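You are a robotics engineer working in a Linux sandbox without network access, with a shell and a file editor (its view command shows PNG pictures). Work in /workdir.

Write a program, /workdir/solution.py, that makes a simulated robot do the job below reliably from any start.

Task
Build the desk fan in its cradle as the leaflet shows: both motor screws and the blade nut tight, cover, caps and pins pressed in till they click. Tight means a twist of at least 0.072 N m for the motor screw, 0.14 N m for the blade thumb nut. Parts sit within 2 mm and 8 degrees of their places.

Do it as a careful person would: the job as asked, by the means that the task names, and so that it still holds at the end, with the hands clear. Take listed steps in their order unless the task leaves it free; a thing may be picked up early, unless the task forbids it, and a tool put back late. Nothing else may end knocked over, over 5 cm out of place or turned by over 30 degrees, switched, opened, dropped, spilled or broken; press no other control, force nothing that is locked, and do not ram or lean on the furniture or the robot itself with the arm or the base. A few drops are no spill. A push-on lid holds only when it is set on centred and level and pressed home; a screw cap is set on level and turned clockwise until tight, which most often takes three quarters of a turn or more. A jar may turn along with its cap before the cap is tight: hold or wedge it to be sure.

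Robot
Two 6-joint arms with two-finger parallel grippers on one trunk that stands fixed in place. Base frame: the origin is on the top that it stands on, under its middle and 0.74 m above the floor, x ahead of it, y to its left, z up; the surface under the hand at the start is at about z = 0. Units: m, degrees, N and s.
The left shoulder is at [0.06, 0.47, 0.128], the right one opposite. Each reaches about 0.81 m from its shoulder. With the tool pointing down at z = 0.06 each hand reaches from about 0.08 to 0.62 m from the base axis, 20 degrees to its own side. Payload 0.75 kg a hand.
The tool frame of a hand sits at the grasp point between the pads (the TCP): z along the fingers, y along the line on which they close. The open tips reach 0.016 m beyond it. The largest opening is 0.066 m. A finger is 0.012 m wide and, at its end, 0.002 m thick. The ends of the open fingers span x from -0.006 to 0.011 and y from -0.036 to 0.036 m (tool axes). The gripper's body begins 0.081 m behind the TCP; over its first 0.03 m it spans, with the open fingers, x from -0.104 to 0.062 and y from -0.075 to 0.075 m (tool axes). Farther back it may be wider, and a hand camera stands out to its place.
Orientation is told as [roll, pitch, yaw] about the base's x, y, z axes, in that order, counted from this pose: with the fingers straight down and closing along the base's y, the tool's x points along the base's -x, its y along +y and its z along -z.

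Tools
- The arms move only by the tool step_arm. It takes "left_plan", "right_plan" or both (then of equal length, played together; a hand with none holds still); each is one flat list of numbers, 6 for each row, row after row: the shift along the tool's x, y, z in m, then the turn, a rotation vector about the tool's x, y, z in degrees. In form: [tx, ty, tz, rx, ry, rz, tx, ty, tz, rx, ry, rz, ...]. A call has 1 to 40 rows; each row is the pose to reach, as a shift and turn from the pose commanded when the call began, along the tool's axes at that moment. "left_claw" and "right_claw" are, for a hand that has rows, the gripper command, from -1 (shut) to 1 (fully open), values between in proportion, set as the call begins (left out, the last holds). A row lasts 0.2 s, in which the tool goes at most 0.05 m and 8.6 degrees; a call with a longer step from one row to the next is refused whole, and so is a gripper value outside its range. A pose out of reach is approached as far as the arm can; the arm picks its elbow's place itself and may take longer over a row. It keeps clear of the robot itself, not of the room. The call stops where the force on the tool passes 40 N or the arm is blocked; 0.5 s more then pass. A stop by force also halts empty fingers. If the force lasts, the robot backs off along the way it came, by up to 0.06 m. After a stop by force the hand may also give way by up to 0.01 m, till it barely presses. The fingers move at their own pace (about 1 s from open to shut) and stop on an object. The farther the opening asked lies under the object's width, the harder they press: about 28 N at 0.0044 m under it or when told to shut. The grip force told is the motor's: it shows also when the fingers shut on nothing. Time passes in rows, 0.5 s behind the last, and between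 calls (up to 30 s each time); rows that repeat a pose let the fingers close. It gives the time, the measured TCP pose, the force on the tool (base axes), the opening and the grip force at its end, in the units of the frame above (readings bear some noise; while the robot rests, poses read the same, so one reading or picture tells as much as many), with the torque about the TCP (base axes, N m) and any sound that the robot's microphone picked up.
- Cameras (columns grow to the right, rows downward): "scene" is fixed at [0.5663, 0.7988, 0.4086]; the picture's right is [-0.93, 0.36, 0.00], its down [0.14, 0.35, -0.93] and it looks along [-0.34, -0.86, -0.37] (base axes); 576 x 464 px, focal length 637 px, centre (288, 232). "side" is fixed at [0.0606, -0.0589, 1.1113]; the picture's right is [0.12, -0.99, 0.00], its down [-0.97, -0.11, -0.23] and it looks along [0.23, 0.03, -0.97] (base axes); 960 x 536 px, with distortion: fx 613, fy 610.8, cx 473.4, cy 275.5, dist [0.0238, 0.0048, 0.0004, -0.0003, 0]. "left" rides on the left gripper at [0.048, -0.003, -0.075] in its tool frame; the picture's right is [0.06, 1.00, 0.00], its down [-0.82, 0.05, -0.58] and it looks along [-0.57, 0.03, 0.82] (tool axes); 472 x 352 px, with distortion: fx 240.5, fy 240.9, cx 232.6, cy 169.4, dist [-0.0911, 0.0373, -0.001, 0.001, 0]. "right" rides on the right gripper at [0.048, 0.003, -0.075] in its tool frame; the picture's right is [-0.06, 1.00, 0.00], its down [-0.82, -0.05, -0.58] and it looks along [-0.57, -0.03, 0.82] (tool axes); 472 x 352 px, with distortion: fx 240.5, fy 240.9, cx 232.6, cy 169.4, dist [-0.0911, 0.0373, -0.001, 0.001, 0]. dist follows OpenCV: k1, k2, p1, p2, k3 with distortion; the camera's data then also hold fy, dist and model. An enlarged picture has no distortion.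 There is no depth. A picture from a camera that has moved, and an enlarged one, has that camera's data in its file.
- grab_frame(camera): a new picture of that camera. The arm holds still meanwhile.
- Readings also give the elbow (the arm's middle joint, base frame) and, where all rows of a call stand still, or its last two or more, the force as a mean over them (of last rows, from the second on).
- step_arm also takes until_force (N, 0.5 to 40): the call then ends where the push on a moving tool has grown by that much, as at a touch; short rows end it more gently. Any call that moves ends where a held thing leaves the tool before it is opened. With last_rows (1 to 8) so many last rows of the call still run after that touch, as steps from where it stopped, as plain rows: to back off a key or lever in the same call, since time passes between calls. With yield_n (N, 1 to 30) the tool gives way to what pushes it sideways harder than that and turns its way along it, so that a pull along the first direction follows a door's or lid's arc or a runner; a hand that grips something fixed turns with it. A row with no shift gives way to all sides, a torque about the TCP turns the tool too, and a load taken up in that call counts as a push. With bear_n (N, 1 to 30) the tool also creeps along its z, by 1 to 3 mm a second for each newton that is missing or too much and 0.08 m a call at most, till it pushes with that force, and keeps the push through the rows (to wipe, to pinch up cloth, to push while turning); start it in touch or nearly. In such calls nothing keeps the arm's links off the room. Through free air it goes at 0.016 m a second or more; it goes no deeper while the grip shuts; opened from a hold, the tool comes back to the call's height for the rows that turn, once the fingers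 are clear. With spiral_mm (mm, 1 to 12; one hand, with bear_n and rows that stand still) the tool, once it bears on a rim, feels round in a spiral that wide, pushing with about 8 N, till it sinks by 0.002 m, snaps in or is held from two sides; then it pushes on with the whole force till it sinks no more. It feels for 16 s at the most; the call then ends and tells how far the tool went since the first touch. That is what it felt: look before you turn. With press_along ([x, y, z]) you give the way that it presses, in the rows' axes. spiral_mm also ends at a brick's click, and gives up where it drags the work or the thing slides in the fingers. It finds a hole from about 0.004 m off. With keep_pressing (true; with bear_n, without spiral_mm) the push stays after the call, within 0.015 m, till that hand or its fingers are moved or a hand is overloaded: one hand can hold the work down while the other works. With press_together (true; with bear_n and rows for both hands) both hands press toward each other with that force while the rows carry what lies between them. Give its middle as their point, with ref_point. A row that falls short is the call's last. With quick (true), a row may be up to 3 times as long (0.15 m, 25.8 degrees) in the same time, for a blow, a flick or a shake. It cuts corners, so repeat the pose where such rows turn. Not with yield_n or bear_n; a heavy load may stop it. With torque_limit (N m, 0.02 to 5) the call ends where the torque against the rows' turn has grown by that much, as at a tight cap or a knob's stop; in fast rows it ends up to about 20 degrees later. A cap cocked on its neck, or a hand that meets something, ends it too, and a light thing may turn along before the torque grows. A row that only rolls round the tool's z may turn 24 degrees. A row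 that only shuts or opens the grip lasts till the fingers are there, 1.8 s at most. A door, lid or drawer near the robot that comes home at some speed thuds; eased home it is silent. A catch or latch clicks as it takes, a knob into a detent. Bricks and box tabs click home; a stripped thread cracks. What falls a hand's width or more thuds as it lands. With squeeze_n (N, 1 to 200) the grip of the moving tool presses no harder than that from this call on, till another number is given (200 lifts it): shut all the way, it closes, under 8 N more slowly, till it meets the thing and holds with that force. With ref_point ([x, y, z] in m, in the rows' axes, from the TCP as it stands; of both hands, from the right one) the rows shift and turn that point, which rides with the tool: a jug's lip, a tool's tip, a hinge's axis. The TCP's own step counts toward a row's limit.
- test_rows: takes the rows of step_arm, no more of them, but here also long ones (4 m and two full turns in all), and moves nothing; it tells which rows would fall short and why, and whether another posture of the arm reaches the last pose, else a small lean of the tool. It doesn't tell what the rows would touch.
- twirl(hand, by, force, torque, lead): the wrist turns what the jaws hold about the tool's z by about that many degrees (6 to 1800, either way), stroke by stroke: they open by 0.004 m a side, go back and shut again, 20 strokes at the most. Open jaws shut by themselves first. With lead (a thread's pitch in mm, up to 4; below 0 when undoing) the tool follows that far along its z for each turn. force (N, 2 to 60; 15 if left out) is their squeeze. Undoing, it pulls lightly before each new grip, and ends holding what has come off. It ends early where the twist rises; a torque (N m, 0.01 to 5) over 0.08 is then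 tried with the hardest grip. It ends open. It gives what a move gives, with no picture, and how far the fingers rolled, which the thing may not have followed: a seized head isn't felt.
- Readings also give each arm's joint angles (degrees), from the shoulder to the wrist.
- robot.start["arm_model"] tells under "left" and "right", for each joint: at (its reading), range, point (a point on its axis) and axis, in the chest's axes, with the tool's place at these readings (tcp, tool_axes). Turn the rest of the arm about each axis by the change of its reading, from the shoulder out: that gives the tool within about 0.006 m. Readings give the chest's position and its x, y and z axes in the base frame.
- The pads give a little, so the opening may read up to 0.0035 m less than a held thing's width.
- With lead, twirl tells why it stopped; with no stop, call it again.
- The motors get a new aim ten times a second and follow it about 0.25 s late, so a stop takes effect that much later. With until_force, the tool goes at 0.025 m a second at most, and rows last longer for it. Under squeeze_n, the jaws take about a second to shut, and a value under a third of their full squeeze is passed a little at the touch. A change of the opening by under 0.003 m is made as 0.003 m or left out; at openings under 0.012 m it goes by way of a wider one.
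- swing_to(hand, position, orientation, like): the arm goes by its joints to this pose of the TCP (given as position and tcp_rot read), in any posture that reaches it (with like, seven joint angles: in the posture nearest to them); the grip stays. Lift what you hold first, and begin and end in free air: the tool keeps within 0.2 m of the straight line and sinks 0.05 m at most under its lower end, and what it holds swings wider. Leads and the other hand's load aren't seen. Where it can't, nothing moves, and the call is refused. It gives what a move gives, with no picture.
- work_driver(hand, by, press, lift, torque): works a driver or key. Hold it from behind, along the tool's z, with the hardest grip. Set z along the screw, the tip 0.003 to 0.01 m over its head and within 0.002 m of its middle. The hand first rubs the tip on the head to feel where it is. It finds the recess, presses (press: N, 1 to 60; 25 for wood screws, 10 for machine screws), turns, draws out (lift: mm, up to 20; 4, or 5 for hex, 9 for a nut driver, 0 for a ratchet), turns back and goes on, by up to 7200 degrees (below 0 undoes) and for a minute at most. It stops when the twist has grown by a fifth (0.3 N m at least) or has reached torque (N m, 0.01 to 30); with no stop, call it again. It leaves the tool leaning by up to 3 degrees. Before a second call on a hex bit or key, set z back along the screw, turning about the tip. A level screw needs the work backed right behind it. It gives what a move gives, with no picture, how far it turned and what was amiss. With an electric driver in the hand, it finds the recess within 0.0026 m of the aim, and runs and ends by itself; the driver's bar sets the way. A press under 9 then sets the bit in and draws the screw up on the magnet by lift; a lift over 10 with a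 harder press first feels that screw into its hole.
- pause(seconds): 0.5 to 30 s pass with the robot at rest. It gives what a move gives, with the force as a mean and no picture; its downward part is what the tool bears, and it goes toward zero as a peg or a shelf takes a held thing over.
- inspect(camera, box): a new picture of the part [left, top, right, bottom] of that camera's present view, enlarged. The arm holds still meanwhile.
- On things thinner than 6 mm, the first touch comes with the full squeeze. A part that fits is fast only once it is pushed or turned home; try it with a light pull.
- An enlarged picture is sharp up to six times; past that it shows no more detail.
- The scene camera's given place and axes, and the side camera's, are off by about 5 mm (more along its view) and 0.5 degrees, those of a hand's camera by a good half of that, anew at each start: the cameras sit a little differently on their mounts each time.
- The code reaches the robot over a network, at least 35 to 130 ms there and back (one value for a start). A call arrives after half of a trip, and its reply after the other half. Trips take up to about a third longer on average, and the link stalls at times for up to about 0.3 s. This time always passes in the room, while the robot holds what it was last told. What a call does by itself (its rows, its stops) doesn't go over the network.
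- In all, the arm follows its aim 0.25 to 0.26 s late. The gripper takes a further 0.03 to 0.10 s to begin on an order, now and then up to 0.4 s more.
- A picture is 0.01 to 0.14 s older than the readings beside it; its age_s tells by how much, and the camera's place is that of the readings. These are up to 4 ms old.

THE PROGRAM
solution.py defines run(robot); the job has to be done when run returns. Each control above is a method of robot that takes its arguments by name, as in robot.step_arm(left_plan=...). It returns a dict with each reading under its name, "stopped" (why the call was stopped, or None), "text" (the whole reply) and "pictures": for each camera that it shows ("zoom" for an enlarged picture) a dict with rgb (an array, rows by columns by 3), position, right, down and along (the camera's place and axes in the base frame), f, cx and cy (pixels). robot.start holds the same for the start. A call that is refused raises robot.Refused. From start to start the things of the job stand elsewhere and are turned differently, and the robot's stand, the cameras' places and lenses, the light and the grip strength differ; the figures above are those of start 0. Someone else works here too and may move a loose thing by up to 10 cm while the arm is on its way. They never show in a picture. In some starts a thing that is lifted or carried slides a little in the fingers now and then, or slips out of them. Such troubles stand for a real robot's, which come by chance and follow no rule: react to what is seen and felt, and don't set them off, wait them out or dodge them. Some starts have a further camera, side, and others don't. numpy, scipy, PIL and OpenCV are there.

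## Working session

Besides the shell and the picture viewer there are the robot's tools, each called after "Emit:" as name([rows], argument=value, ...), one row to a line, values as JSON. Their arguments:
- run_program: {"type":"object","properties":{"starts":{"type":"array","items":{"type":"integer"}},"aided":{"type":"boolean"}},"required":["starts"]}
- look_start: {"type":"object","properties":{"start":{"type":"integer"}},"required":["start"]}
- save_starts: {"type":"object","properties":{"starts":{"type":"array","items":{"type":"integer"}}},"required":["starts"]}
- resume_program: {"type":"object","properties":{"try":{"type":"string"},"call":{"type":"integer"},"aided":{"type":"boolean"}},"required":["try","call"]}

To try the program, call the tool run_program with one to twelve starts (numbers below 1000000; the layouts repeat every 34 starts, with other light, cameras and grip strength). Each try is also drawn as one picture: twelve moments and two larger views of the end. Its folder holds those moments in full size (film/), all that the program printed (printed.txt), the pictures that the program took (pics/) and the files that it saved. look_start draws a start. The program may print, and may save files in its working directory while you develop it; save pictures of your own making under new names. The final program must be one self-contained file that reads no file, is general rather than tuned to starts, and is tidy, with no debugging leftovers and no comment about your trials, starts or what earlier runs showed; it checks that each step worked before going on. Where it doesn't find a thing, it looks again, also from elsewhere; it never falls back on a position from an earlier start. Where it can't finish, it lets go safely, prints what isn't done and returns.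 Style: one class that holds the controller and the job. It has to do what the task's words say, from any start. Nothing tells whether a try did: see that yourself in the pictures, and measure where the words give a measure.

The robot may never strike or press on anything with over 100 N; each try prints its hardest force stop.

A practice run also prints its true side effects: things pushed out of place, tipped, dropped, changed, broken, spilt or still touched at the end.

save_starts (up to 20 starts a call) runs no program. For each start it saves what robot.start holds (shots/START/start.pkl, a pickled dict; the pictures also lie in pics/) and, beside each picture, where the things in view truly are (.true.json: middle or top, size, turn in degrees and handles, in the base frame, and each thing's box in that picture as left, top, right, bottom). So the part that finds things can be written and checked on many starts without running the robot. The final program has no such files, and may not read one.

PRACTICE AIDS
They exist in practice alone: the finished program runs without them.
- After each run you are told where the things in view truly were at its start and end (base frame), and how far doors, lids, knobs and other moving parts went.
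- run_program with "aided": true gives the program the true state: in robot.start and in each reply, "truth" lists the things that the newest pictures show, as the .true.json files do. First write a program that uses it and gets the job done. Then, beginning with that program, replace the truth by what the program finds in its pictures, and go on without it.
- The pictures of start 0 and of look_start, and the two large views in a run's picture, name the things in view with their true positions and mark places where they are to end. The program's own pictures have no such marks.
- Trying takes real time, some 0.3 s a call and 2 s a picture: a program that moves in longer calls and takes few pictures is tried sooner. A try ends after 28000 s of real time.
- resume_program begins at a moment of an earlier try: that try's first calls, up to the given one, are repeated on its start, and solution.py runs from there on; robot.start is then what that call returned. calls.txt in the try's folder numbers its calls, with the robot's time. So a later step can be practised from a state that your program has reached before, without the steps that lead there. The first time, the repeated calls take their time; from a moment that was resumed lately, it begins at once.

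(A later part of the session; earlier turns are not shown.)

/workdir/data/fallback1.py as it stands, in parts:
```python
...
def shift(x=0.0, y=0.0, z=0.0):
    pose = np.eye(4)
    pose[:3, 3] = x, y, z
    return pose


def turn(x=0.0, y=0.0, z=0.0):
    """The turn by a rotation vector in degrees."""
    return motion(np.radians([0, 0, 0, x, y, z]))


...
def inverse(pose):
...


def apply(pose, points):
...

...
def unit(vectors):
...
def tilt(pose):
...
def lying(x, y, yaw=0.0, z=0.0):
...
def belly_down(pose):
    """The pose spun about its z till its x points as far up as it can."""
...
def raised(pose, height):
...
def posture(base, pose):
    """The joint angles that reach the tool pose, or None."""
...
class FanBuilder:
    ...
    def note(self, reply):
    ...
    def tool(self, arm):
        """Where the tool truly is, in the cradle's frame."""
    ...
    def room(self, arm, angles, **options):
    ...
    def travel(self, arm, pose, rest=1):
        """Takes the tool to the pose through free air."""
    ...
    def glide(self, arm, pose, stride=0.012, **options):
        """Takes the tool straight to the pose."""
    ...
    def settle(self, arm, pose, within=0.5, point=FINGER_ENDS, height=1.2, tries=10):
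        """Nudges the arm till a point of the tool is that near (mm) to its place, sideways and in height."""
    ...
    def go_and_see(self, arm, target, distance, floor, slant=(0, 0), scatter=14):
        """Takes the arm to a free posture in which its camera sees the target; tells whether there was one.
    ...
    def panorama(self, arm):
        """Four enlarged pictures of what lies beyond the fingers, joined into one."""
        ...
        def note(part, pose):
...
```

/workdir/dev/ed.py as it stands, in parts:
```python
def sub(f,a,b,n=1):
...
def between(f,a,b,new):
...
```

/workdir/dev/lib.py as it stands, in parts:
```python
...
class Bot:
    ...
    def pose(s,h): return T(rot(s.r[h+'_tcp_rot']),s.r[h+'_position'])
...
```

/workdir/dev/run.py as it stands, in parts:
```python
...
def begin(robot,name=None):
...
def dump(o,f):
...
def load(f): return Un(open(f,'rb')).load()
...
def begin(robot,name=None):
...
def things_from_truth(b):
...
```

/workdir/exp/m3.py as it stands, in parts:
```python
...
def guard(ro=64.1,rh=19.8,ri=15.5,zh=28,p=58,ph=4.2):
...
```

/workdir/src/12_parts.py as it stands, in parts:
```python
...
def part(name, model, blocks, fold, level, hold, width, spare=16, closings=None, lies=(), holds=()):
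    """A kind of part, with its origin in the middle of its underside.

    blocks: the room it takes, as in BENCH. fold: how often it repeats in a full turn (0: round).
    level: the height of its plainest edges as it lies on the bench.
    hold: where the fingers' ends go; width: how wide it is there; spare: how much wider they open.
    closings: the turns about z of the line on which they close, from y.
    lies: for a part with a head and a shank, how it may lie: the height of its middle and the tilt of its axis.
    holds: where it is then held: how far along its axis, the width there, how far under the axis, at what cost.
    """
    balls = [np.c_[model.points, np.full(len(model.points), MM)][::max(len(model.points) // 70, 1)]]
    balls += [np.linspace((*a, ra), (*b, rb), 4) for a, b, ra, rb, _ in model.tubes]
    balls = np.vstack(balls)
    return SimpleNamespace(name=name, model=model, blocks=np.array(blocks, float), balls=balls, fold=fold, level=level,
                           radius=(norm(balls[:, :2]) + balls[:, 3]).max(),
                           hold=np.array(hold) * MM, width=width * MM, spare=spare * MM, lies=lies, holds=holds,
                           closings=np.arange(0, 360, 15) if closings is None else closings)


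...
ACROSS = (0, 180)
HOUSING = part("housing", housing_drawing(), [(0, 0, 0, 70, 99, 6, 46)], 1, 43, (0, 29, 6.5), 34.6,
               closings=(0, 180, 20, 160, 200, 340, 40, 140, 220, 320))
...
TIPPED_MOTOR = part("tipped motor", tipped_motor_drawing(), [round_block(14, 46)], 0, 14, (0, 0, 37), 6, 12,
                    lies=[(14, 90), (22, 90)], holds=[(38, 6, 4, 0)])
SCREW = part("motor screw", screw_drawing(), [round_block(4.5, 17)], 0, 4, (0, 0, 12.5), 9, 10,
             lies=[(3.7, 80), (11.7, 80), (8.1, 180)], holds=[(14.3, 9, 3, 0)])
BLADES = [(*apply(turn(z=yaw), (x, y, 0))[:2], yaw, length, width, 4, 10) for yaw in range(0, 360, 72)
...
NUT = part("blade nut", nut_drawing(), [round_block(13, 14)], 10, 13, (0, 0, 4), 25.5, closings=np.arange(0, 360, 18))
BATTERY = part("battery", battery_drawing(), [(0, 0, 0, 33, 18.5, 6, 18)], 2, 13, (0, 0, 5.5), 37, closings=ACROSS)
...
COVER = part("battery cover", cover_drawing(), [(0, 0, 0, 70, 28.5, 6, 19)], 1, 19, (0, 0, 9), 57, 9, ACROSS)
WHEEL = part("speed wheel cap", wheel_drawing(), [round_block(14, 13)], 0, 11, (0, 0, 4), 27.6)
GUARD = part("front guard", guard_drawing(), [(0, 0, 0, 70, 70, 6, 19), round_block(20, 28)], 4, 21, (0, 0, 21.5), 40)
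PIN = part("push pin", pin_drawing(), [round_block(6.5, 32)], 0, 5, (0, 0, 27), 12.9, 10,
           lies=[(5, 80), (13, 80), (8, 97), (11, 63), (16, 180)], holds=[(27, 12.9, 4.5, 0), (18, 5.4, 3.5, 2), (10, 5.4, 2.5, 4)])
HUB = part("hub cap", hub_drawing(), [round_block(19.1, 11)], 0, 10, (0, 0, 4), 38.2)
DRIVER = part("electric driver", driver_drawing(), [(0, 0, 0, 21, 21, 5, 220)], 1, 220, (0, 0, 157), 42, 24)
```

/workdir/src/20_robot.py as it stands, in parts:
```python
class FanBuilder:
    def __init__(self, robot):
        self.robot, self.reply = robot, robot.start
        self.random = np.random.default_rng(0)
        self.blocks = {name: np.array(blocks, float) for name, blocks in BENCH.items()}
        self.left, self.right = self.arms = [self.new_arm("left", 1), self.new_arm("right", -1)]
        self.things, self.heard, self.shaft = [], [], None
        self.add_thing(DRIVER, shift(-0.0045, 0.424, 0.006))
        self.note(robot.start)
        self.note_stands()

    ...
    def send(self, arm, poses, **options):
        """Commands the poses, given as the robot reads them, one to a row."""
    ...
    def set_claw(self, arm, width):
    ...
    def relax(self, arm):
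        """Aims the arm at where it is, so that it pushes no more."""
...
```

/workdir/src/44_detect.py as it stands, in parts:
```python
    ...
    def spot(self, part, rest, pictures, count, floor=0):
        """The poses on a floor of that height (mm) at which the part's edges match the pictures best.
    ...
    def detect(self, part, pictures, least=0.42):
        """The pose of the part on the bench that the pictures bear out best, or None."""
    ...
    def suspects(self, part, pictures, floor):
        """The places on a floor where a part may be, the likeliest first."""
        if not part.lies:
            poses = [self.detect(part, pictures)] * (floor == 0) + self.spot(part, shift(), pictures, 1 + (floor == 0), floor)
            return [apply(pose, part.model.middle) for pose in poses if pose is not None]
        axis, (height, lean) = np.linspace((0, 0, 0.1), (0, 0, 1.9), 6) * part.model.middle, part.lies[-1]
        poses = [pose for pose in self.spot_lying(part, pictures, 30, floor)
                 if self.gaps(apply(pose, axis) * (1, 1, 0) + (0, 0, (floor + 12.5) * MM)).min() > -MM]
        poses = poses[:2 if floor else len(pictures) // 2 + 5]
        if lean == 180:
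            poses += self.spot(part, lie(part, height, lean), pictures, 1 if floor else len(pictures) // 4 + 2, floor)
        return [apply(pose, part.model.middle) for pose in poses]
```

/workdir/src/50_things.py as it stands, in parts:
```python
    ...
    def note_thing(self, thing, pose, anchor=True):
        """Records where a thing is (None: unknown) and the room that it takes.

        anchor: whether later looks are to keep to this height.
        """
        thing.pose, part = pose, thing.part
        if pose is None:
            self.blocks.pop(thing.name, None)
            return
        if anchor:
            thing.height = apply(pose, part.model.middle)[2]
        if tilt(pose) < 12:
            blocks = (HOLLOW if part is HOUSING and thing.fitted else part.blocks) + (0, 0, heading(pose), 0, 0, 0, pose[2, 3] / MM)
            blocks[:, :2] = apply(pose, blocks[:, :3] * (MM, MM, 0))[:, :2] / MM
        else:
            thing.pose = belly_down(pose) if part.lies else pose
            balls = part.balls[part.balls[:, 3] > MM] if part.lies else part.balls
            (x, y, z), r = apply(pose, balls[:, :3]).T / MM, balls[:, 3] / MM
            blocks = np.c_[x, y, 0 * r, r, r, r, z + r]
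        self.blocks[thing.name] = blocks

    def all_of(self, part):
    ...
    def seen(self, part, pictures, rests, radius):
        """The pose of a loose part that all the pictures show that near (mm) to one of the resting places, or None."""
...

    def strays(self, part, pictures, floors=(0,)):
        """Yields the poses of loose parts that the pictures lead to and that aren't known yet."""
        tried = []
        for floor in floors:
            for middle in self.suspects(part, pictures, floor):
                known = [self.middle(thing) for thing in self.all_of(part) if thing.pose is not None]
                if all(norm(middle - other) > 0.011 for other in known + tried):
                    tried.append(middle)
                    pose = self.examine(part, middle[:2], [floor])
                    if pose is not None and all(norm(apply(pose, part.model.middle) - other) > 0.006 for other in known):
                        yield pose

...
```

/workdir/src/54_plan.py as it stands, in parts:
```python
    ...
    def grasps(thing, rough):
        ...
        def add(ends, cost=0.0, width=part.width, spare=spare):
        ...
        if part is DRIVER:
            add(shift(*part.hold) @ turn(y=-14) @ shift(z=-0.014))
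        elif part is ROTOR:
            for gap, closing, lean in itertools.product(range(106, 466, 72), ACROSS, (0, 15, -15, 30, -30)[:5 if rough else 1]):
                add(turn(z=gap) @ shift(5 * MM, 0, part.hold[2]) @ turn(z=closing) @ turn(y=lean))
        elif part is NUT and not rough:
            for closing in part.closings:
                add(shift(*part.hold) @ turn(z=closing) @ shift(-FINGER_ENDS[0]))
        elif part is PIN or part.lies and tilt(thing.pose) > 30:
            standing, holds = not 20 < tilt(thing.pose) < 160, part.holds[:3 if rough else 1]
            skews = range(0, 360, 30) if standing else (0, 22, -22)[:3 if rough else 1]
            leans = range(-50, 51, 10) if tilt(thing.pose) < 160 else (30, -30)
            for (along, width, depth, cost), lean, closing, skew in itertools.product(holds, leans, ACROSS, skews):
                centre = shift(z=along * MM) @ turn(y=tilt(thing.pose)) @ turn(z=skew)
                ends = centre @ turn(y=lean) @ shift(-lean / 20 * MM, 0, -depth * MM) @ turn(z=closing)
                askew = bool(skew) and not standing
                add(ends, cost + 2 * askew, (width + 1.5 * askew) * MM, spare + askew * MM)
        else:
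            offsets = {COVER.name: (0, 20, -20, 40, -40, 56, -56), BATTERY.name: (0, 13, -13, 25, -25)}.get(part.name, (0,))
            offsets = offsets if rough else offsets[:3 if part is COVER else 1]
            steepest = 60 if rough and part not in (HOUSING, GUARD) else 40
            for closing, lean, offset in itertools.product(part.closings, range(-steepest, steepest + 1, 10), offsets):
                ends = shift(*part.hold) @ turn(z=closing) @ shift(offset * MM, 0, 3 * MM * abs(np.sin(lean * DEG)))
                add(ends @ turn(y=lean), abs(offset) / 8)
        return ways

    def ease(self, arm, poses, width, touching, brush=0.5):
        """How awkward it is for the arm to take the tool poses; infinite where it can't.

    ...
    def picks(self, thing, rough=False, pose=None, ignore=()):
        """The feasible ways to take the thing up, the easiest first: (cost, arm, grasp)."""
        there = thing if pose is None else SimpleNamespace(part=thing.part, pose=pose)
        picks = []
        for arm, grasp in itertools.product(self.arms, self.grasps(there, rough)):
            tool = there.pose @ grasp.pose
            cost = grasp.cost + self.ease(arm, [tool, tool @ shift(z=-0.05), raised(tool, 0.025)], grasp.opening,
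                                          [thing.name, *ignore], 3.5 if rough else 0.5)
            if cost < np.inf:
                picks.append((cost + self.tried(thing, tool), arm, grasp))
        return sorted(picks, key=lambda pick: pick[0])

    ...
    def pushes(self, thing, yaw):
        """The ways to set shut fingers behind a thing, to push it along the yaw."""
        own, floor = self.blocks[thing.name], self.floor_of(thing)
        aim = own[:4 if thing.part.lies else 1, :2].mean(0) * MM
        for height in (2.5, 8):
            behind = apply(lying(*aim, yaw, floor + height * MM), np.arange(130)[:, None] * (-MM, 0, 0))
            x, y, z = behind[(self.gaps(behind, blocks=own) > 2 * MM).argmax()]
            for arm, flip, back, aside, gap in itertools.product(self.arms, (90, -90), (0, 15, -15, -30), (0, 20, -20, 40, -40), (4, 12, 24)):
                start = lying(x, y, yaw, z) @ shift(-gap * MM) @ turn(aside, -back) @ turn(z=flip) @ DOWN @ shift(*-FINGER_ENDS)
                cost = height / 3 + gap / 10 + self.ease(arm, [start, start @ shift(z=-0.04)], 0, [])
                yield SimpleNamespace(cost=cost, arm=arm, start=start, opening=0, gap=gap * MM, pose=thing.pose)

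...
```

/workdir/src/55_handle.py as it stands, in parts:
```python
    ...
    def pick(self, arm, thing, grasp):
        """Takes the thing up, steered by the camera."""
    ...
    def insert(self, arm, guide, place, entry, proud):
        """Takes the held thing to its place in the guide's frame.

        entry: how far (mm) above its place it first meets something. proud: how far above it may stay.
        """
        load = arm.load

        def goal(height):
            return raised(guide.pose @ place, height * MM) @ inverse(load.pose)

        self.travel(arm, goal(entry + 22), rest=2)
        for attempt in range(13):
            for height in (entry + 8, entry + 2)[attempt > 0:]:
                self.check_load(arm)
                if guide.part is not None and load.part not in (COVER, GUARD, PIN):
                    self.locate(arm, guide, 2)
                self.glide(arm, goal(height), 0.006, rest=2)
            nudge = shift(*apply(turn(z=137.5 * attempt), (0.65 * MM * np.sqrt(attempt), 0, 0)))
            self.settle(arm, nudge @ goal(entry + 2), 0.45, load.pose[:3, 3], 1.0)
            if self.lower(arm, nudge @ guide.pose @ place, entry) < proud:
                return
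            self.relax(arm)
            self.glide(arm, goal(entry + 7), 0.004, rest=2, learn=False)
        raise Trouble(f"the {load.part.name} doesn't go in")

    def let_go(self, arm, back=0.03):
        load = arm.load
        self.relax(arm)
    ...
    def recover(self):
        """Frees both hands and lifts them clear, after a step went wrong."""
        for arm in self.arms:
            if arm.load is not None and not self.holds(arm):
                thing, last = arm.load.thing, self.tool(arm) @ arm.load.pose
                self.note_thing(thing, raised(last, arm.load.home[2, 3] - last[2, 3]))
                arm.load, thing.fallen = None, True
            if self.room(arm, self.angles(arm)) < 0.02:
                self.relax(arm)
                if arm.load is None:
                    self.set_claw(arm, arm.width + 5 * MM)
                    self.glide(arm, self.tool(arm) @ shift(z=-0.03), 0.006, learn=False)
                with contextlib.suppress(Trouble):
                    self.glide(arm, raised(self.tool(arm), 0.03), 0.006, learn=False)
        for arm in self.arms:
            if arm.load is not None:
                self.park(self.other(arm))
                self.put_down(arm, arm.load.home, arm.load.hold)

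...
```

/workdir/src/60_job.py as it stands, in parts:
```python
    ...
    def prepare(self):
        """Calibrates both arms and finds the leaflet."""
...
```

View /workdir/v/b.png

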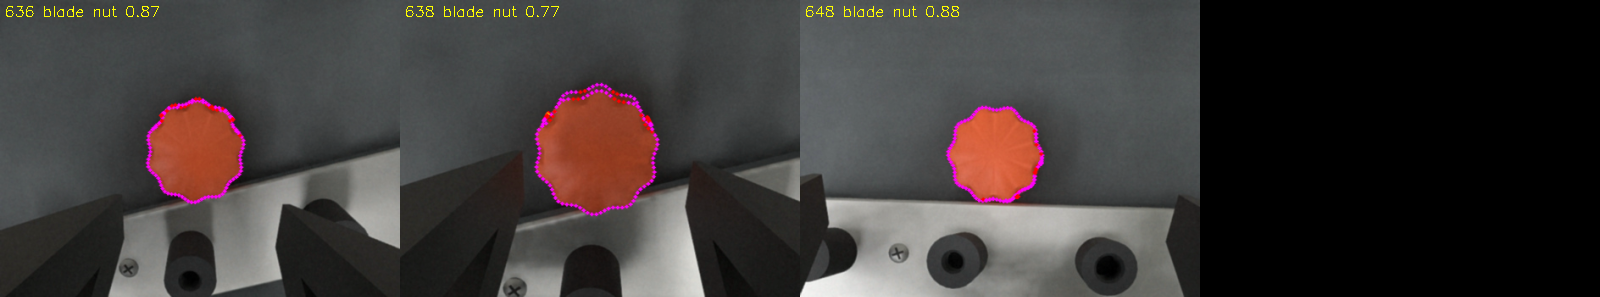

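View /workdir/v/a.png

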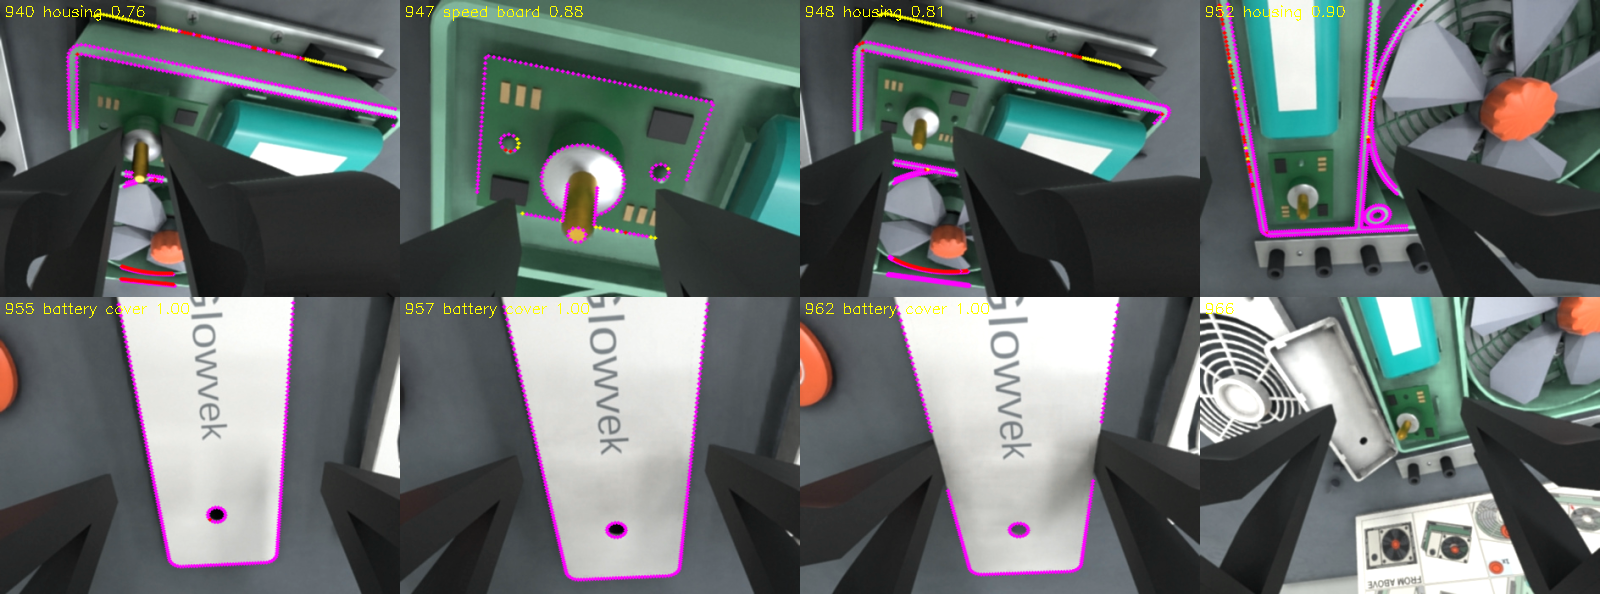

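```bash
cd /workdir/dev
python3 - <<'E'
from ed import *
# standing pins keep their spin
sub('src/50_things.py','thing.pose = belly_down(pose) if part.lies else pose','thing.pose = belly_down(pose) if part.lies and tilt(pose) < 168 else pose')
sub('src/44_detect.py','''            poses = [self.detect(part, pictures)] * (floor == 0) + self.spot(part, shift(), pictures, 1 + (floor == 0), floor)''',
'''            poses = self.spot(part, shift(), pictures, 1 if floor else 2, floor)
            poses = poses if floor else [self.detect(part, pictures), *poses]''')
# holds
sub('src/12_parts.py','''    holds: where it is then held: how far along its axis, the width there, how far under the axis, at what cost.''',
'''    holds: how it is then held, the first way to fit it and all to move it about: how far along its axis, the width there,
    how far under the axis, the fingers' turn from across it, their greatest lean toward its top, the cost.''')
sub('src/12_parts.py','holds=[(38, 6, 4, 0)])','holds=[(38, 6, 4, 0, 50, 0), (9, 28, 3, 0, 10, 3)])')
sub('src/12_parts.py','holds=[(14.3, 9, 3, 0)])','holds=[(14.3, 9, 3, 0, 50, 0), (14.3, 10.5, 3, 22, 50, 2), (14.3, 10.5, 3, -22, 50, 2)])')
sub('src/12_parts.py','''(16, 180)], holds=[(27, 12.9, 4.5, 0), (18, 5.4, 3.5, 2), (10, 5.4, 2.5, 4)])''',
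'''(16, 180)],
           holds=[(27, 12.9, 4.5, 0, 50, 0), (27, 14.4, 4.5, 22, 50, 2), (27, 14.4, 4.5, -22, 50, 2), (18, 5.4, 3.5, 0, 50, 2),
                  (18, 6.9, 3.5, 22, 50, 4), (18, 6.9, 3.5, -22, 50, 4), (10, 5.4, 2.5, 0, 50, 4), (27.6, 9, -2.3, 90, 50, 5)])''')
between('src/54_plan.py','''        elif part is PIN or part.lies and tilt(thing.pose) > 30:''','''        return ways''','''        elif part is PIN or part.lies and tilt(thing.pose) > 30:
            slope, holds = tilt(thing.pose), part.holds if rough else part.holds[:1]
            if not 20 < slope < 160:
                holds = [(*hold[:3], skew, *hold[4:]) for hold in holds if not hold[3] for skew in range(0, 180, 30)]
            leans = range(-50, 51, 10) if slope < 160 else (30, -30)
            for (along, width, depth, skew, most, cost), lean, closing in itertools.product(holds, leans, ACROSS):
                lengthwise = depth < 0
                centre = shift(z=along * MM) @ turn(y=slope) @ turn(z=skew)
                ends = centre @ turn(y=lean) @ shift(0 if lengthwise else -lean / 20 * MM, 0, -depth * MM) @ turn(z=closing)
                if -lean <= most and (not lengthwise or 70 < slope < 100 and abs(lean) <= 20):
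                    add(ends, cost, width * MM)
        else:
            offsets = {COVER.name: (0, 20, -20, 40, -40, 56, -56), BATTERY.name: (0, 13, -13, 25, -25)}.get(part.name, (0,))
            offsets = offsets if rough else offsets[:3 if part is COVER else 1]
            steepest = 60 if rough and part not in (HOUSING, GUARD) else 40
            rises = (0, 4.5) if rough and part in (NUT, WHEEL, BATTERY) else (0,)
            for closing, lean, offset, rise in itertools.product(part.closings, range(-steepest, steepest + 1, 10), offsets, rises):
                ends = shift(*part.hold) @ turn(z=closing) @ shift(offset * MM, 0, (rise + 3 * abs(np.sin(lean * DEG))) * MM)
                add(ends @ turn(y=lean), abs(offset) / 8 + rise)
''')
sub('src/54_plan.py','3.5 if rough else 0.5)','1 if rough else 0.5)')
sub('src/54_plan.py','''        aim = own[:4 if thing.part.lies else 1, :2].mean(0) * MM
''','''        aim = own[:4 if thing.part.lies else 1, :2].mean(0) * MM
        # Pushed from its tip, a pin may get up on its head.
        upsets = bool(thing.part.lies) and thing.pose[:3, 2] @ apply(turn(z=yaw), (1, 0, 0)) > 0.6
''')
sub('src/54_plan.py','cost = height / 3 + gap / 10 + self.ease','cost = height / 3 + gap / 10 + 12 * upsets + self.ease')
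E
cat ed.py; sed -n 1,60p ../src/54_plan.py; cat py; cat svy.py 2>/dev/null | head -40; ls
```

```text
def sub(f,a,b,n=1):
    f='/workdir/'+f if not f.startswith('/') else f
    s=open(f).read(); assert s.count(a)>=1,(f,a); assert n==0 or s.count(a)==n,(f,a,s.count(a)); open(f,'w').write(s.replace(a,b))
def between(f,a,b,new):
    f='/workdir/'+f; s=open(f).read(); i=s.index(a); j=s.index(b,i+1) if b else len(s); open(f,'w').write(s[:i]+new+s[j:])

    # -------------------------------------------------------------- planning

    @staticmethod
    def grasps(thing, rough):
        """The ways to hold a thing, as tool poses in its frame; rough ones only serve to move it about the bench."""
        part, ways = thing.part, []
        spare = min(part.spare, 7 * MM) if rough else part.spare

        def add(ends, cost=0.0, width=part.width, spare=spare):
            ways.append(SimpleNamespace(pose=ends @ DOWN @ shift(*-FINGER_ENDS), width=width, opening=width + spare,
                                        cost=cost, rough=rough))

        if part is DRIVER:
            add(shift(*part.hold) @ turn(y=-14) @ shift(z=-0.014))
        elif part is ROTOR:
            for gap, closing, lean in itertools.product(range(106, 466, 72), ACROSS, (0, 15, -15, 30, -30)[:5 if rough else 1]):
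                add(turn(z=gap) @ shift(5 * MM, 0, part.hold[2]) @ turn(z=closing) @ turn(y=lean))
        elif part is NUT and not rough:
            for closing in part.closings:
                add(shift(*part.hold) @ turn(z=closing) @ shift(-FINGER_ENDS[0]))
        elif part is PIN or part.lies and tilt(thing.pose) > 30:
            slope, holds = tilt(thing.pose), part.holds if rough else part.holds[:1]
            if not 20 < slope < 160:
                holds = [(*hold[:3], skew, *hold[4:]) for hold in holds if not hold[3] for skew in range(0, 180, 30)]
            leans = range(-50, 51, 10) if slope < 160 else (30, -30)
            for (along, width, depth, skew, most, cost), lean, closing in itertools.product(holds, leans, ACROSS):
                lengthwise = depth < 0
                centre = shift(z=along * MM) @ turn(y=slope) @ turn(z=skew)
                ends = centre @ turn(y=lean) @ shift(0 if lengthwise else -lean / 20 * MM, 0, -depth * MM) @ turn(z=closing)
                if -lean <= most and (not lengthwise or 70 < slope < 100 and abs(lean) <= 20):
                    add(ends, cost, width * MM)
        else:
            offsets = {COVER.name: (0, 20, -20, 40, -40, 56, -56), BATTERY.name: (0, 13, -13, 25, -25)}.get(part.name, (0,))
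            offsets = offsets if rough else offsets[:3 if part is COVER else 1]
            steepest = 60 if rough and part not in (HOUSING, GUARD) else 40
            rises = (0, 4.5) if rough and part in (NUT, WHEEL, BATTERY) else (0,)
            for closing, lean, offset, rise in itertools.product(part.closings, range(-steepest, steepest + 1, 10), offsets, rises):
                ends = shift(*part.hold) @ turn(z=closing) @ shift(offset * MM, 0, (rise + 3 * abs(np.sin(lean * DEG))) * MM)
                add(ends @ turn(y=lean), abs(offset) / 8 + rise)
        return ways

    def ease(self, arm, poses, width, touching, brush=0.5):
        """How awkward it is for the arm to take the tool poses; infinite where it can't.

        brush: how deep (mm) the fingers may brush what stands beside them.
        """
        postures = []
        for pose in poses:
            postures.append(posture(arm.base, pose))
            if postures[-1] is None:
                return np.inf
        body, fingers = (gaps.min() / MM for gaps in self.clearance(arm, postures, width, None, touching, True))
        if body < 8 or fingers < -brush:
            return np.inf
        margins = np.minimum(postures - LOWEST, HIGHEST - postures).min(0) / DEG
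        return (np.maximum(1 - margins / (10, 10, 22, 20, 22, 20), 0) ** 2).sum() * 6 \
            + max(1 - body / 30, 0) ** 2 * 3 + max(1 - fingers / 5, 0) ** 2 * 8 + ((180 - tilt(poses[0])) / 17) ** 2

    @staticmethod
#!/bin/bash
# runs python from stdin inside dev with ol imported
cd /workdir/dev; (echo "from ol import *"; cat) > /workdir/dev/_t.py; python3 /workdir/dev/_t.py "$@"
__pycache__
_proof.py
_t.py
ed.py
lg
lib.py
lq
lt
mark.py
meas.py
mont.py
off.py
ol.py
plan_view.py
plot.py
py
run.py
see.py
truths.py
```

```bash
cd /workdir/dev; cat truths.py ol.py; ls ../shots; python3 - <<'E'
from ed import *
between('src/55_handle.py','''                self.relax(arm)
                if arm.load is None:
                    self.set_claw(arm, arm.width + 5 * MM)''','''        for arm in self.arms:
            if arm.load is not None:
                self.park''','''                self.relax(arm)
                if arm.load is None:
                    self.set_claw(arm, arm.width + 5 * MM)
                    self.send(arm, [arm.aim @ shift(z=-0.006 * i) for i in range(1, 7)])
                self.send(arm, [raised(arm.aim, 0.006 * i) for i in range(1, 7)])
''')
sub('src/50_things.py','''    def strays(self''','''    def remember(self, arm):
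        """Takes two pictures of the cradle, against which a thing that falls there will stand out."""
        self.scenes = [(arm, self.panorama(arm)) for aside in (20, -20)
                       if self.go_and_see(arm, (0.025, 0, 0.03), 0.31, 0.15, (10, aside), 4)]

    def strays(self''')
sub('src/20_robot.py','self.things, self.heard, self.shaft = [], [], None','self.things, self.heard, self.scenes, self.shaft = [], [], [], None')
E
grep -l "set_aside push" ../runs/06[3-9]*/log.txt ../runs/076*/log.txt | while read f; do sed -n '/clearing the cradle/,/= housing/p' $f | grep -c set_aside | tr '\n' ' '; echo $f; done
```

```text
import json,glob,numpy as np
def truth(S):
    out={}
    for f in glob.glob(f'/workdir/shots/{S%34}/pics/*.true.json'):
        for t in json.load(open(f))['things']: out[(t['name'],tuple(t['centre']))]=t
    T=list(out.values()); scr=[t for t in T if t['name']=='motor screw']
    if not scr: scr=[dict(centre=[.45,.055,0]),0][:1]*2
    off=np.array([scr[0]['centre'][0]-.133,max(t['centre'][1] for t in scr)-.1,0])
    if len(scr)==1 and off[1]<-.06: off[1]+=.04
    for t in T: t['w']=np.array(t['centre'])-off
    return T,off
"""offline helpers for the world-frame code"""
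import sys; sys.path.insert(0,'/workdir/dev')
import run
from run import *
from mont import mont
from scipy.spatial import cKDTree
import inspect as _i
B=FanBuilder.__new__(FanBuilder)
def ck(name):
    b=FanBuilder.__new__(FanBuilder); b.__dict__.update(pickle.load(open(f'/workdir/ck/{name}.pkl','rb'))[1]); return b
def defaults(fn): return {k:v.default for k,v in _i.signature(fn).parameters.items()}
def overlay(p,items,scale=1,gain=1.0,crop=None,screens=(),rad=14):
    im=cv2.resize(np.clip(p.image*gain,0,255).astype(np.uint8)[:,:,::-1],None,fx=scale,fy=scale,interpolation=cv2.INTER_CUBIC).copy(); al=[]
    for m,X in items:
        P,D,W=B.edges(m,X,p,screens)
        if not len(P): continue
        u,n,s=B.outline(p,X,P,D); o,c=B.match(p,u,n,W,np.maximum(0.7e-3*s,1.5)); al.append(u)
        for a,oo,cc,ss in zip(u,o,c,s):
            ok=cc>2.5 and abs(oo)<3*np.hypot(.25,.08e-3*ss)
            cv2.circle(im,tuple(np.round(((a+.5)*scale-.5)*16).astype(int)),rad,(255,0,255) if ok else (0,0,255) if cc>2.5 else (0,255,255),-1,cv2.LINE_AA,4)
    if crop is not None and al:
        u=np.vstack(al)*scale; lo=np.maximum(u.min(0)-crop,0).astype(int); hi=(u.max(0)+crop).astype(int); im=im[lo[1]:hi[1],lo[0]:hi[0]]
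    return im.copy()
def rgb(p,gain=1): return np.clip(p.image*gain,0,255).astype(np.uint8)[:,:,::-1].copy()
def refine(fn,par,free,views,reach=(1.5,1.0,0.7,0.5,0.5),slack=(30,30,30,8,8,8),sig=2.0):
    """views: list of [pictures, pose]; fits the parameters named in free together with the poses"""
    par=dict(par); p0=np.array([par[k] for k in free],float)
    for rc in reach:
        m=fn(**par); ms=[fn(**dict(par,**{k:par[k]+1e-3})) for k in free]
        H=np.eye(len(free))/sig**2; g=(p0-[par[k] for k in free])/sig**2
        for v in views:
            r=B.fit(m,v[0],v[1],slack,rc); v[1]=r.pose; v[2:]=[r]
            A=[];b=[];w=[]
            for p in v[0]:
                P,D,W=B.edges(m,v[1],p)
                if not len(P): continue
                u,n,s=B.outline(p,v[1],P,D); o,c=B.match(p,u,n,W,np.maximum(rc*1e-3*s,1.5))
                cols=[]
                for m2 in ms:
                    P2,_,_=B.edges(m2,v[1],p); d,i=cKDTree(P2).query(P)
                    u2=B.project(p,apply(v[1],P2[i]))[0]; cols.append(np.where(d<2e-5,((u2-u)*n).sum(1)/s*1e6,0))
                for k in range(6):
                    e=np.zeros(6); e[k]=1e-6; u2=B.project(p,apply(v[1]@motion(e),P))[0]; cols.append(((u2-u)*n).sum(1)/s*1e6)
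                A.append(np.array(cols).T); b.append(o/s*1e3); nz=np.hypot(.25/s*1e3,.08)
                w.append(np.clip((c-1)/4,0,1)*np.clip(1-(o/s*1e3/np.maximum(rc,4*nz))**2,0,1)**2/(3*nz)**2)
            if not A: continue
            A=np.vstack(A);b=np.concatenate(b);w=np.concatenate(w); N=A.T@(A*w[:,None]); r=A.T@(w*b); k=len(free)
            N[k:,k:]+=np.diag(1/(np.array(slack)*np.r_[1,1,1,[17.45]*3])**2)
            S=N[:k,k:]@np.linalg.inv(N[k:,k:]); H+=N[:k,:k]-S@N[k:,:k]; g=g+r[:k]-S@r[k:]
        d=np.linalg.solve(H,g)
        for k,x in zip(free,d): par[k]+=float(x)
    sd=np.sqrt(np.diag(np.linalg.inv(H)))
    print(', '.join(f'{k}={par[k]:.2f}({s:.2f})' for k,s in zip(free,sd)),'| share',[round(float(v[2].share),2) for v in views])
    return par
def unpack(p): p.image=p.image.astype(np.float32); return p
def closeups(name,starts=(0,5)):
    return [(t,unpack(p)) for S in starts for t,p in pickle.load(open(f'/workdir/data/close{S}.pkl','rb')) if name in t['name']]
def survey(S): return [unpack(p) for p in pickle.load(open(f'/workdir/data/sv{S}.pkl','rb'))]
def rect(p,X,z,xr,yr,s=0.15,grid=10,gain=1.0):
    xs=np.arange(xr[0],xr[1],s); ys=np.arange(yr[1],yr[0],-s)
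    G=np.stack(np.meshgrid(xs,ys),-1); P=np.concatenate([G,np.full(G.shape[:2]+(1,),z)],-1)/1000
    u=B.project(p,apply(X,P))[0].astype(np.float32)
    im=np.clip(cv2.remap(p.image,u,None,cv2.INTER_CUBIC)[:,:,::-1]*gain,0,255).astype(np.uint8).copy(); o=im.copy()
    if grid:
        for x in np.arange(np.ceil(xr[0]/grid)*grid,xr[1],grid):
            i=int(round((x-xr[0])/s)); cv2.line(o,(i,0),(i,len(ys)),(0,0,255),1); [cv2.putText(m,'%g'%x,(i+2,len(ys)-4),0,0.4,(0,255,255)) for m in(im,o)]
        for y in np.arange(np.ceil(yr[0]/grid)*grid,yr[1],grid):
            i=int(round((yr[1]-y)/s)); cv2.line(o,(0,i),(len(xs),i),(0,0,255),1); [cv2.putText(m,'%g'%y,(2,i-2),0,0.4,(0,255,255)) for m in(im,o)]
    return cv2.addWeighted(im,0.75,o,0.25,0)
def ray(p,u):
    C=inverse(p.view); return C[:3,3],unit(C[:3,:3]@np.r_[(np.array(u)-p.centre)/p.f,1])
def tri(*obs):
    A=np.zeros((3,3)); b=np.zeros(3)
    for p,u in obs:
        o,d=ray(p,u); M=np.eye(3)-np.outer(d,d); A+=M; b+=M@o
    return np.linalg.solve(A,b)
def bp(p,u,z):
    o,d=ray(p,u); return o+d*(z-o[2])/d[2]
def ck(name):
    b=FanBuilder.__new__(FanBuilder); b.__dict__.update(load(f'/workdir/ck/{name}.pkl')[1]); b.blocks['spares']=np.array(BENCH['spares'],float); return b
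def rundir(r=None): return f'/workdir/runs/{r}' if r and os.path.isdir(f'/workdir/runs/{r}') else sorted(glob.glob(f'/workdir/runs/{r or ""}*'))[-1]
def pic(n,r=None):
    p=load(f'{rundir(r)}/p/{int(n):04d}.pkl'); p.image=cv2.imdecode(p.image,1).astype(np.float32); return p
def shown(p,gain=1.2,raw=False):
    im=rgb(p,gain)
    if not raw:
        for n,(r,sc,g) in p.fits.items():
            o=overlay(p,[(MODELS[n],r.pose)],gain=gain,screens=sc,rad=28); m=(o!=rgb(p,gain)).any(2); im[m]=o[m]
    return im
def world(S):
    """an offline builder on a saved start, with the things from the truth"""
    from truths import truth
    st=pickle.load(open(f'/workdir/shots/{S}/start.pkl','rb')); b=FanBuilder(SimpleNamespace(start=st)); off=truth(S)[1]
    for a in b.arms:
        a.errors[:2]=-off[:2]-(-.293,.02); a.base,a.zeros,a.mount=b.geometry(a,a.errors); a.read=PARKED*(a.side,1,1,1,1,1)
    b.note_stands(); run.START=S; things_from_truth(b); return b
KEYS=dict(housing=HOUSING,eared=MOTOR,rotor=ROTOR,nut=NUT,pack=BATTERY,board=BOARD,cover=COVER,wheel=WHEEL,guard=GUARD,pin=PIN,hub=HUB)
def true_at(S,P):
    from truths import truth
    k=next(k for k,p in KEYS.items() if p is P); return [t for t in truth(S)[0] if k in t['name']]
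DATA=(0,5,7,10,12,18,21,1,6,9)
def mosaic(P,z,xr=(-330,420),yr=(-600,600),cell=2.0):
    xs=np.arange(xr[1],xr[0],-cell); ys=np.arange(yr[1],yr[0],-cell)
    G=np.stack(np.meshgrid(xs,ys,indexing='ij'),-1); Q=np.concatenate([G,np.full(G.shape[:2]+(1,),z)],-1)*MM
    out=np.zeros(G.shape[:2]+(3,),np.uint8); best=np.zeros(G.shape[:2])
    for p in P:
        u,d=B.project(p,Q); h,w=p.image.shape[:2]; C=inverse(p.view)[:3,3]
        ok=(u[...,0]>1)&(u[...,1]>1)&(u[...,0]<w-2)&(u[...,1]<h-2)&(d>.02)
        ok[ok]=~B.behind_fingers(p,Q[ok]); v=ok*unit(C-Q)[...,2]
        im=cv2.remap(cv2.GaussianBlur(p.image,(0,0),max(.3,cell*MM*p.f/C[2]*.35)),u.astype(np.float32),None,cv2.INTER_LINEAR); m=v>best; out[m]=np.clip(im[m][:,::-1],0,255); best[m]=v[m]
    return out,lambda x,y:(int(round((yr[1]-y)/cell)),int(round((xr[1]-x)/cell)))
def draw_blocks(im,px,blocks,col=(0,0,255)):
    for x,y,yaw,a,b_,r,top in blocks:
        Q=apply(lying(x,y,yaw),np.c_[oblong(-a,a,-b_,b_,r),np.zeros(76)]); cv2.polylines(im,[np.array([px(*q[:2]) for q in Q],np.int32)],True,col,1)
def surveyed(S):
    b=world(S); b.things=b.things[:1]; b.blocks={k:v for k,v in b.blocks.items() if not k[-1].isdigit() or 'driver' in k}; P=survey(S)
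    Q=[p for p in P if inverse(p.view)[0,3]>0.02 and abs(inverse(p.view)[1,3])<.33]; b.note_leaflet(Q); return b,P
def staged(S):
    """offline builder with the leaflet and the pins as they were seen"""
    b=world(S); P=survey(S); b.note_leaflet([p for p in P if inverse(p.view)[0,3]>0.02 and abs(inverse(p.view)[1,3])<.33])
    f=f'/workdir/data/pinposes{S}.pkl'
    if not os.path.exists(f):
        if os.path.exists(f'/workdir/data/pins{S}.pkl'): X=[(t['w'],B.pin_seen([unpack(p) for p in ps[:2]],t['w'],9)) for t,ps in pickle.load(open(f'/workdir/data/pins{S}.pkl','rb'))]
        else: X=[(t['w'],B.pin_fits(b.views_of(t['w'],P)[0],t['w'],4,[(t['w'][2]/MM,t['tilt'])])[0].pose) for t in true_at(S,PIN)]
        pickle.dump([x if x is None else shift(*w-apply(x,(0,0,.016)))@x for w,x in X],open(f,'wb'))
    for t,X in zip([t for t in b.things if t.part is PIN],pickle.load(open(f,'rb'))):
        if X is not None: b.note_thing(t,X)
    return b
def why(b,t,grasps=None,n=2):
    rows=[]
    for a in b.arms:
        for k,g in enumerate(grasps or b.grasps(t)):
            T=t.pose@g; Q=[posture(a.base,X) for X in (T,T@shift(z=-.05),raised(T,.025))]
            if any(q is None for q in Q): continue
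            w=t.part.width+t.part.spare; body,fing=(x.min()/MM for x in b.clearance(a,Q,w,None,[t.name],True))
            rows.append((min(body-8,fing+.5),body,fing,a,Q,w,k,180-tilt(T)))
    out=[]
    for m,body,fing,a,Q,w,k,tl in sorted(rows,key=lambda r:-r[0])[:n]:
        c,r=b.balls(a,Q,w,None); nb=len(BODY); names=[x for x in b.blocks if x!=t.name]
        G=np.array([(b.gaps(c,blocks=b.blocks[x])-r).min(0) for x in names])
        out.append(f'{a.name[0]}{k} lean {tl:.0f} body {body:.0f} {names[G[:,1:nb].min(1).argmin()]} fing {fing:.1f} {names[G[:,nb:].min(1).argmin()]}')
    return f'{len(rows)} reach; '+' | '.join(out)
def panoramas(r,lo,hi):
    """the panoramas among the recorded pictures"""
    N=sorted(int(f[:-4]) for f in os.listdir(rundir(r)+'/p')); N=[n for n in N if lo<=n<=hi]; out=[]; i=0
    while i+3<len(N):
        if N[i+3]-N[i]==3:
            tiles=[pic(n,r) for n in N[i:i+4]]; b=FanBuilder.__new__(FanBuilder); b.snap=lambda *a:tiles.pop(0)
            out.append(b.panorama(SimpleNamespace(size=np.ones(2)))); out[-1].fits={}; i+=4
        else: i+=1
    return out
def survey_of(r):
    """builder after the survey (without pins) and the survey's pictures"""
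    import re
    S=int(r.split('start')[1]); L=open(rundir(r)+'/log.txt').read()
    lo=int(re.search(r'\[(\d+) .*===== finding the parts',L)[1]); hi=int(re.search(r'\[(\d+) .*detect housing',L)[1])
    b=ck(f'{S}_survey'); b.seen=[t.pose for t in b.all_of(PIN)]
    for t in b.all_of(PIN): b.note_thing(t,None)
    return b,panoramas(r,lo+1,hi)
SVY=(0,1,2,3,4,6,7,10,12,18,21,23)
def svy(S,pictures=True):
    d,P,ch,org,pins=load(f'/workdir/data/svy{S}.pkl'); b=FanBuilder.__new__(FanBuilder); b.__dict__.update(d)
    return b,[unpack(p) for p in P] if pictures else None,ch.astype(np.float32),org,pins
def why(b,t,rough=True,n=4,grasps=None):
    rows=[]
    for a in b.arms:
        for k,g in enumerate(grasps or b.grasps(t,rough)):
            T=t.pose@g.pose; Q=[posture(a.base,X) for X in (T,T@shift(z=-.05),raised(T,.025))]
            if any(q is None for q in Q): continue
            body,fing=(x.min()/MM for x in b.clearance(a,Q,g.opening,None,[t.name],True))
            rows.append((min(body-8,fing+1.5),body,fing,a,Q,g.opening,k,180-tilt(T)))
    out=[]
    for m,body,fing,a,Q,w,k,tl in sorted(rows,key=lambda r:-r[0])[:n]:
        c,r=b.balls(a,Q,w,None); nb=len(BODY); names=[x for x in b.blocks if x!=t.name]
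        G=np.array([(b.gaps(c,blocks=b.blocks[x])-r).min(0) for x in names])
        out.append(f'{a.name[0]}{k} lean {tl:.0f} body {body:.0f} {names[G[:,1:nb].min(1).argmin()]} {G[:,1:nb].min()/MM:.0f} fing {fing:.1f} {names[G[:,nb:].min(1).argmin()]}')
    return f'{len(rows)} reach; '+' | '.join(out)
0
1
10
11
12
13
14
15
16
17
18
19
2
20
21
22
23
3
4
5
6
7
8
9
3 ../runs/063_start10/log.txt
1 ../runs/063_start21/log.txt
1 ../runs/063_start7/log.txt
2 ../runs/064_start0/log.txt
1 ../runs/064_start12/log.txt
1 ../runs/064_start21/log.txt
1 ../runs/064_start23/log.txt
0 ../runs/065_start1/log.txt
1 ../runs/065_start18/log.txt
1 ../runs/065_start3/log.txt
1 ../runs/065_start4/log.txt
1 ../runs/065_start6/log.txt
1 ../runs/069_start11/log.txt
2 ../runs/069_start13/log.txt
2 ../runs/069_start14/log.txt
2 ../runs/069_start15/log.txt
1 ../runs/069_start16/log.txt
1 ../runs/069_start9/log.txt
1 ../runs/076_start17/log.txt
2 ../runs/076_start19/log.txt
5 ../runs/076_start22/log.txt
1 ../runs/076_start3/log.txt
1 ../runs/076_start4/log.txt
```

```bash
cd /workdir; mkdir -p data/drops; cat > solution.py <<'E'
import sys; sys.path.insert(0,'/workdir/dev'); from run import *; import run as R
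@guarded
def run(robot):
    b=begin(robot); b.prepare(); things_from_truth(b); rng=np.random.default_rng(R.START)
    order=[(MOTOR,(0,29,55)),(SCREW,(0,29,60)),(BATTERY,(-29,-72,78)),(NUT,(0,29,80)),(BOARD,(38,-72,80)),(WHEEL,(38,-72,90)),(SCREW,(0,29,60)),(HUB,(0,29,90)),(COVER,(0,-70,85)),(GUARD,(0,29,85))]
    if R.START==35: order.insert(0,(HOUSING,(0,0,46)))
    else: b.put(b.the(HOUSING), BENCH_TOP, [(0, 0, 8)], 16.2, 3)
    for k,(part,seat) in enumerate(order):
        t=[x for x in b.all_of(part) if x.pose is not None][0]
        try:
            ps=b.picks(t,True)
            if not ps: continue
            _,arm,g=ps[0]; start=t.pose[:3,3].copy(); b.remember(arm); b.pick(arm,t,g); seat=np.array(seat)*MM
            for _ in range(200):
                p=seat+unit((start-seat)*(1,1,0))*rng.uniform(.005,.11)+np.r_[rng.normal(0,.008,2),rng.uniform(0,.012)]
                X=lying(*p[:2],rng.uniform(0,360),p[2])@inverse(arm.load.pose); q=posture(arm.base,X)
                if q is not None and b.room(arm,q).min()>.008: break
            else: b.recover(); continue
            b.travel(arm,X,rest=1); b.set_claw(arm,min(arm.width+.012,.066)); b.note(b.robot.pause(seconds=1.5)); last=b.tool(arm)@arm.load.pose; arm.load=None
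            b.note_thing(t,None); b.glide(arm,raised(b.tool(arm),.04)); after=[]; seen=[]
            for a,before in b.scenes:
                b.travel(a,before.read+a.zeros,rest=2); b.set_claw(a,OPEN); b.settle(a,before.tool,.6); after.append(b.panorama(a)); seen+=T(TK[part.name][0])
            pack=lambda p:SimpleNamespace(**{**vars(p),'image':np.clip(p.image+.5,0,255).astype(np.uint8),'fits':{}})
            dump(dict(part=part,before=[pack(p) for _,p in b.scenes],after=[pack(p) for p in after],truth=seen,last=last,state={k:v for k,v in b.__dict__.items() if k not in('robot','scenes','reply')}),f'/workdir/data/drops/{R.START}_{k}.pkl')
            log('DROP',part.name,last[:3,3]/MM,seen[-2:])
        except Trouble as e:
            log('TROUBLE',e); b.recover()
E
```

```text
(no output)
```

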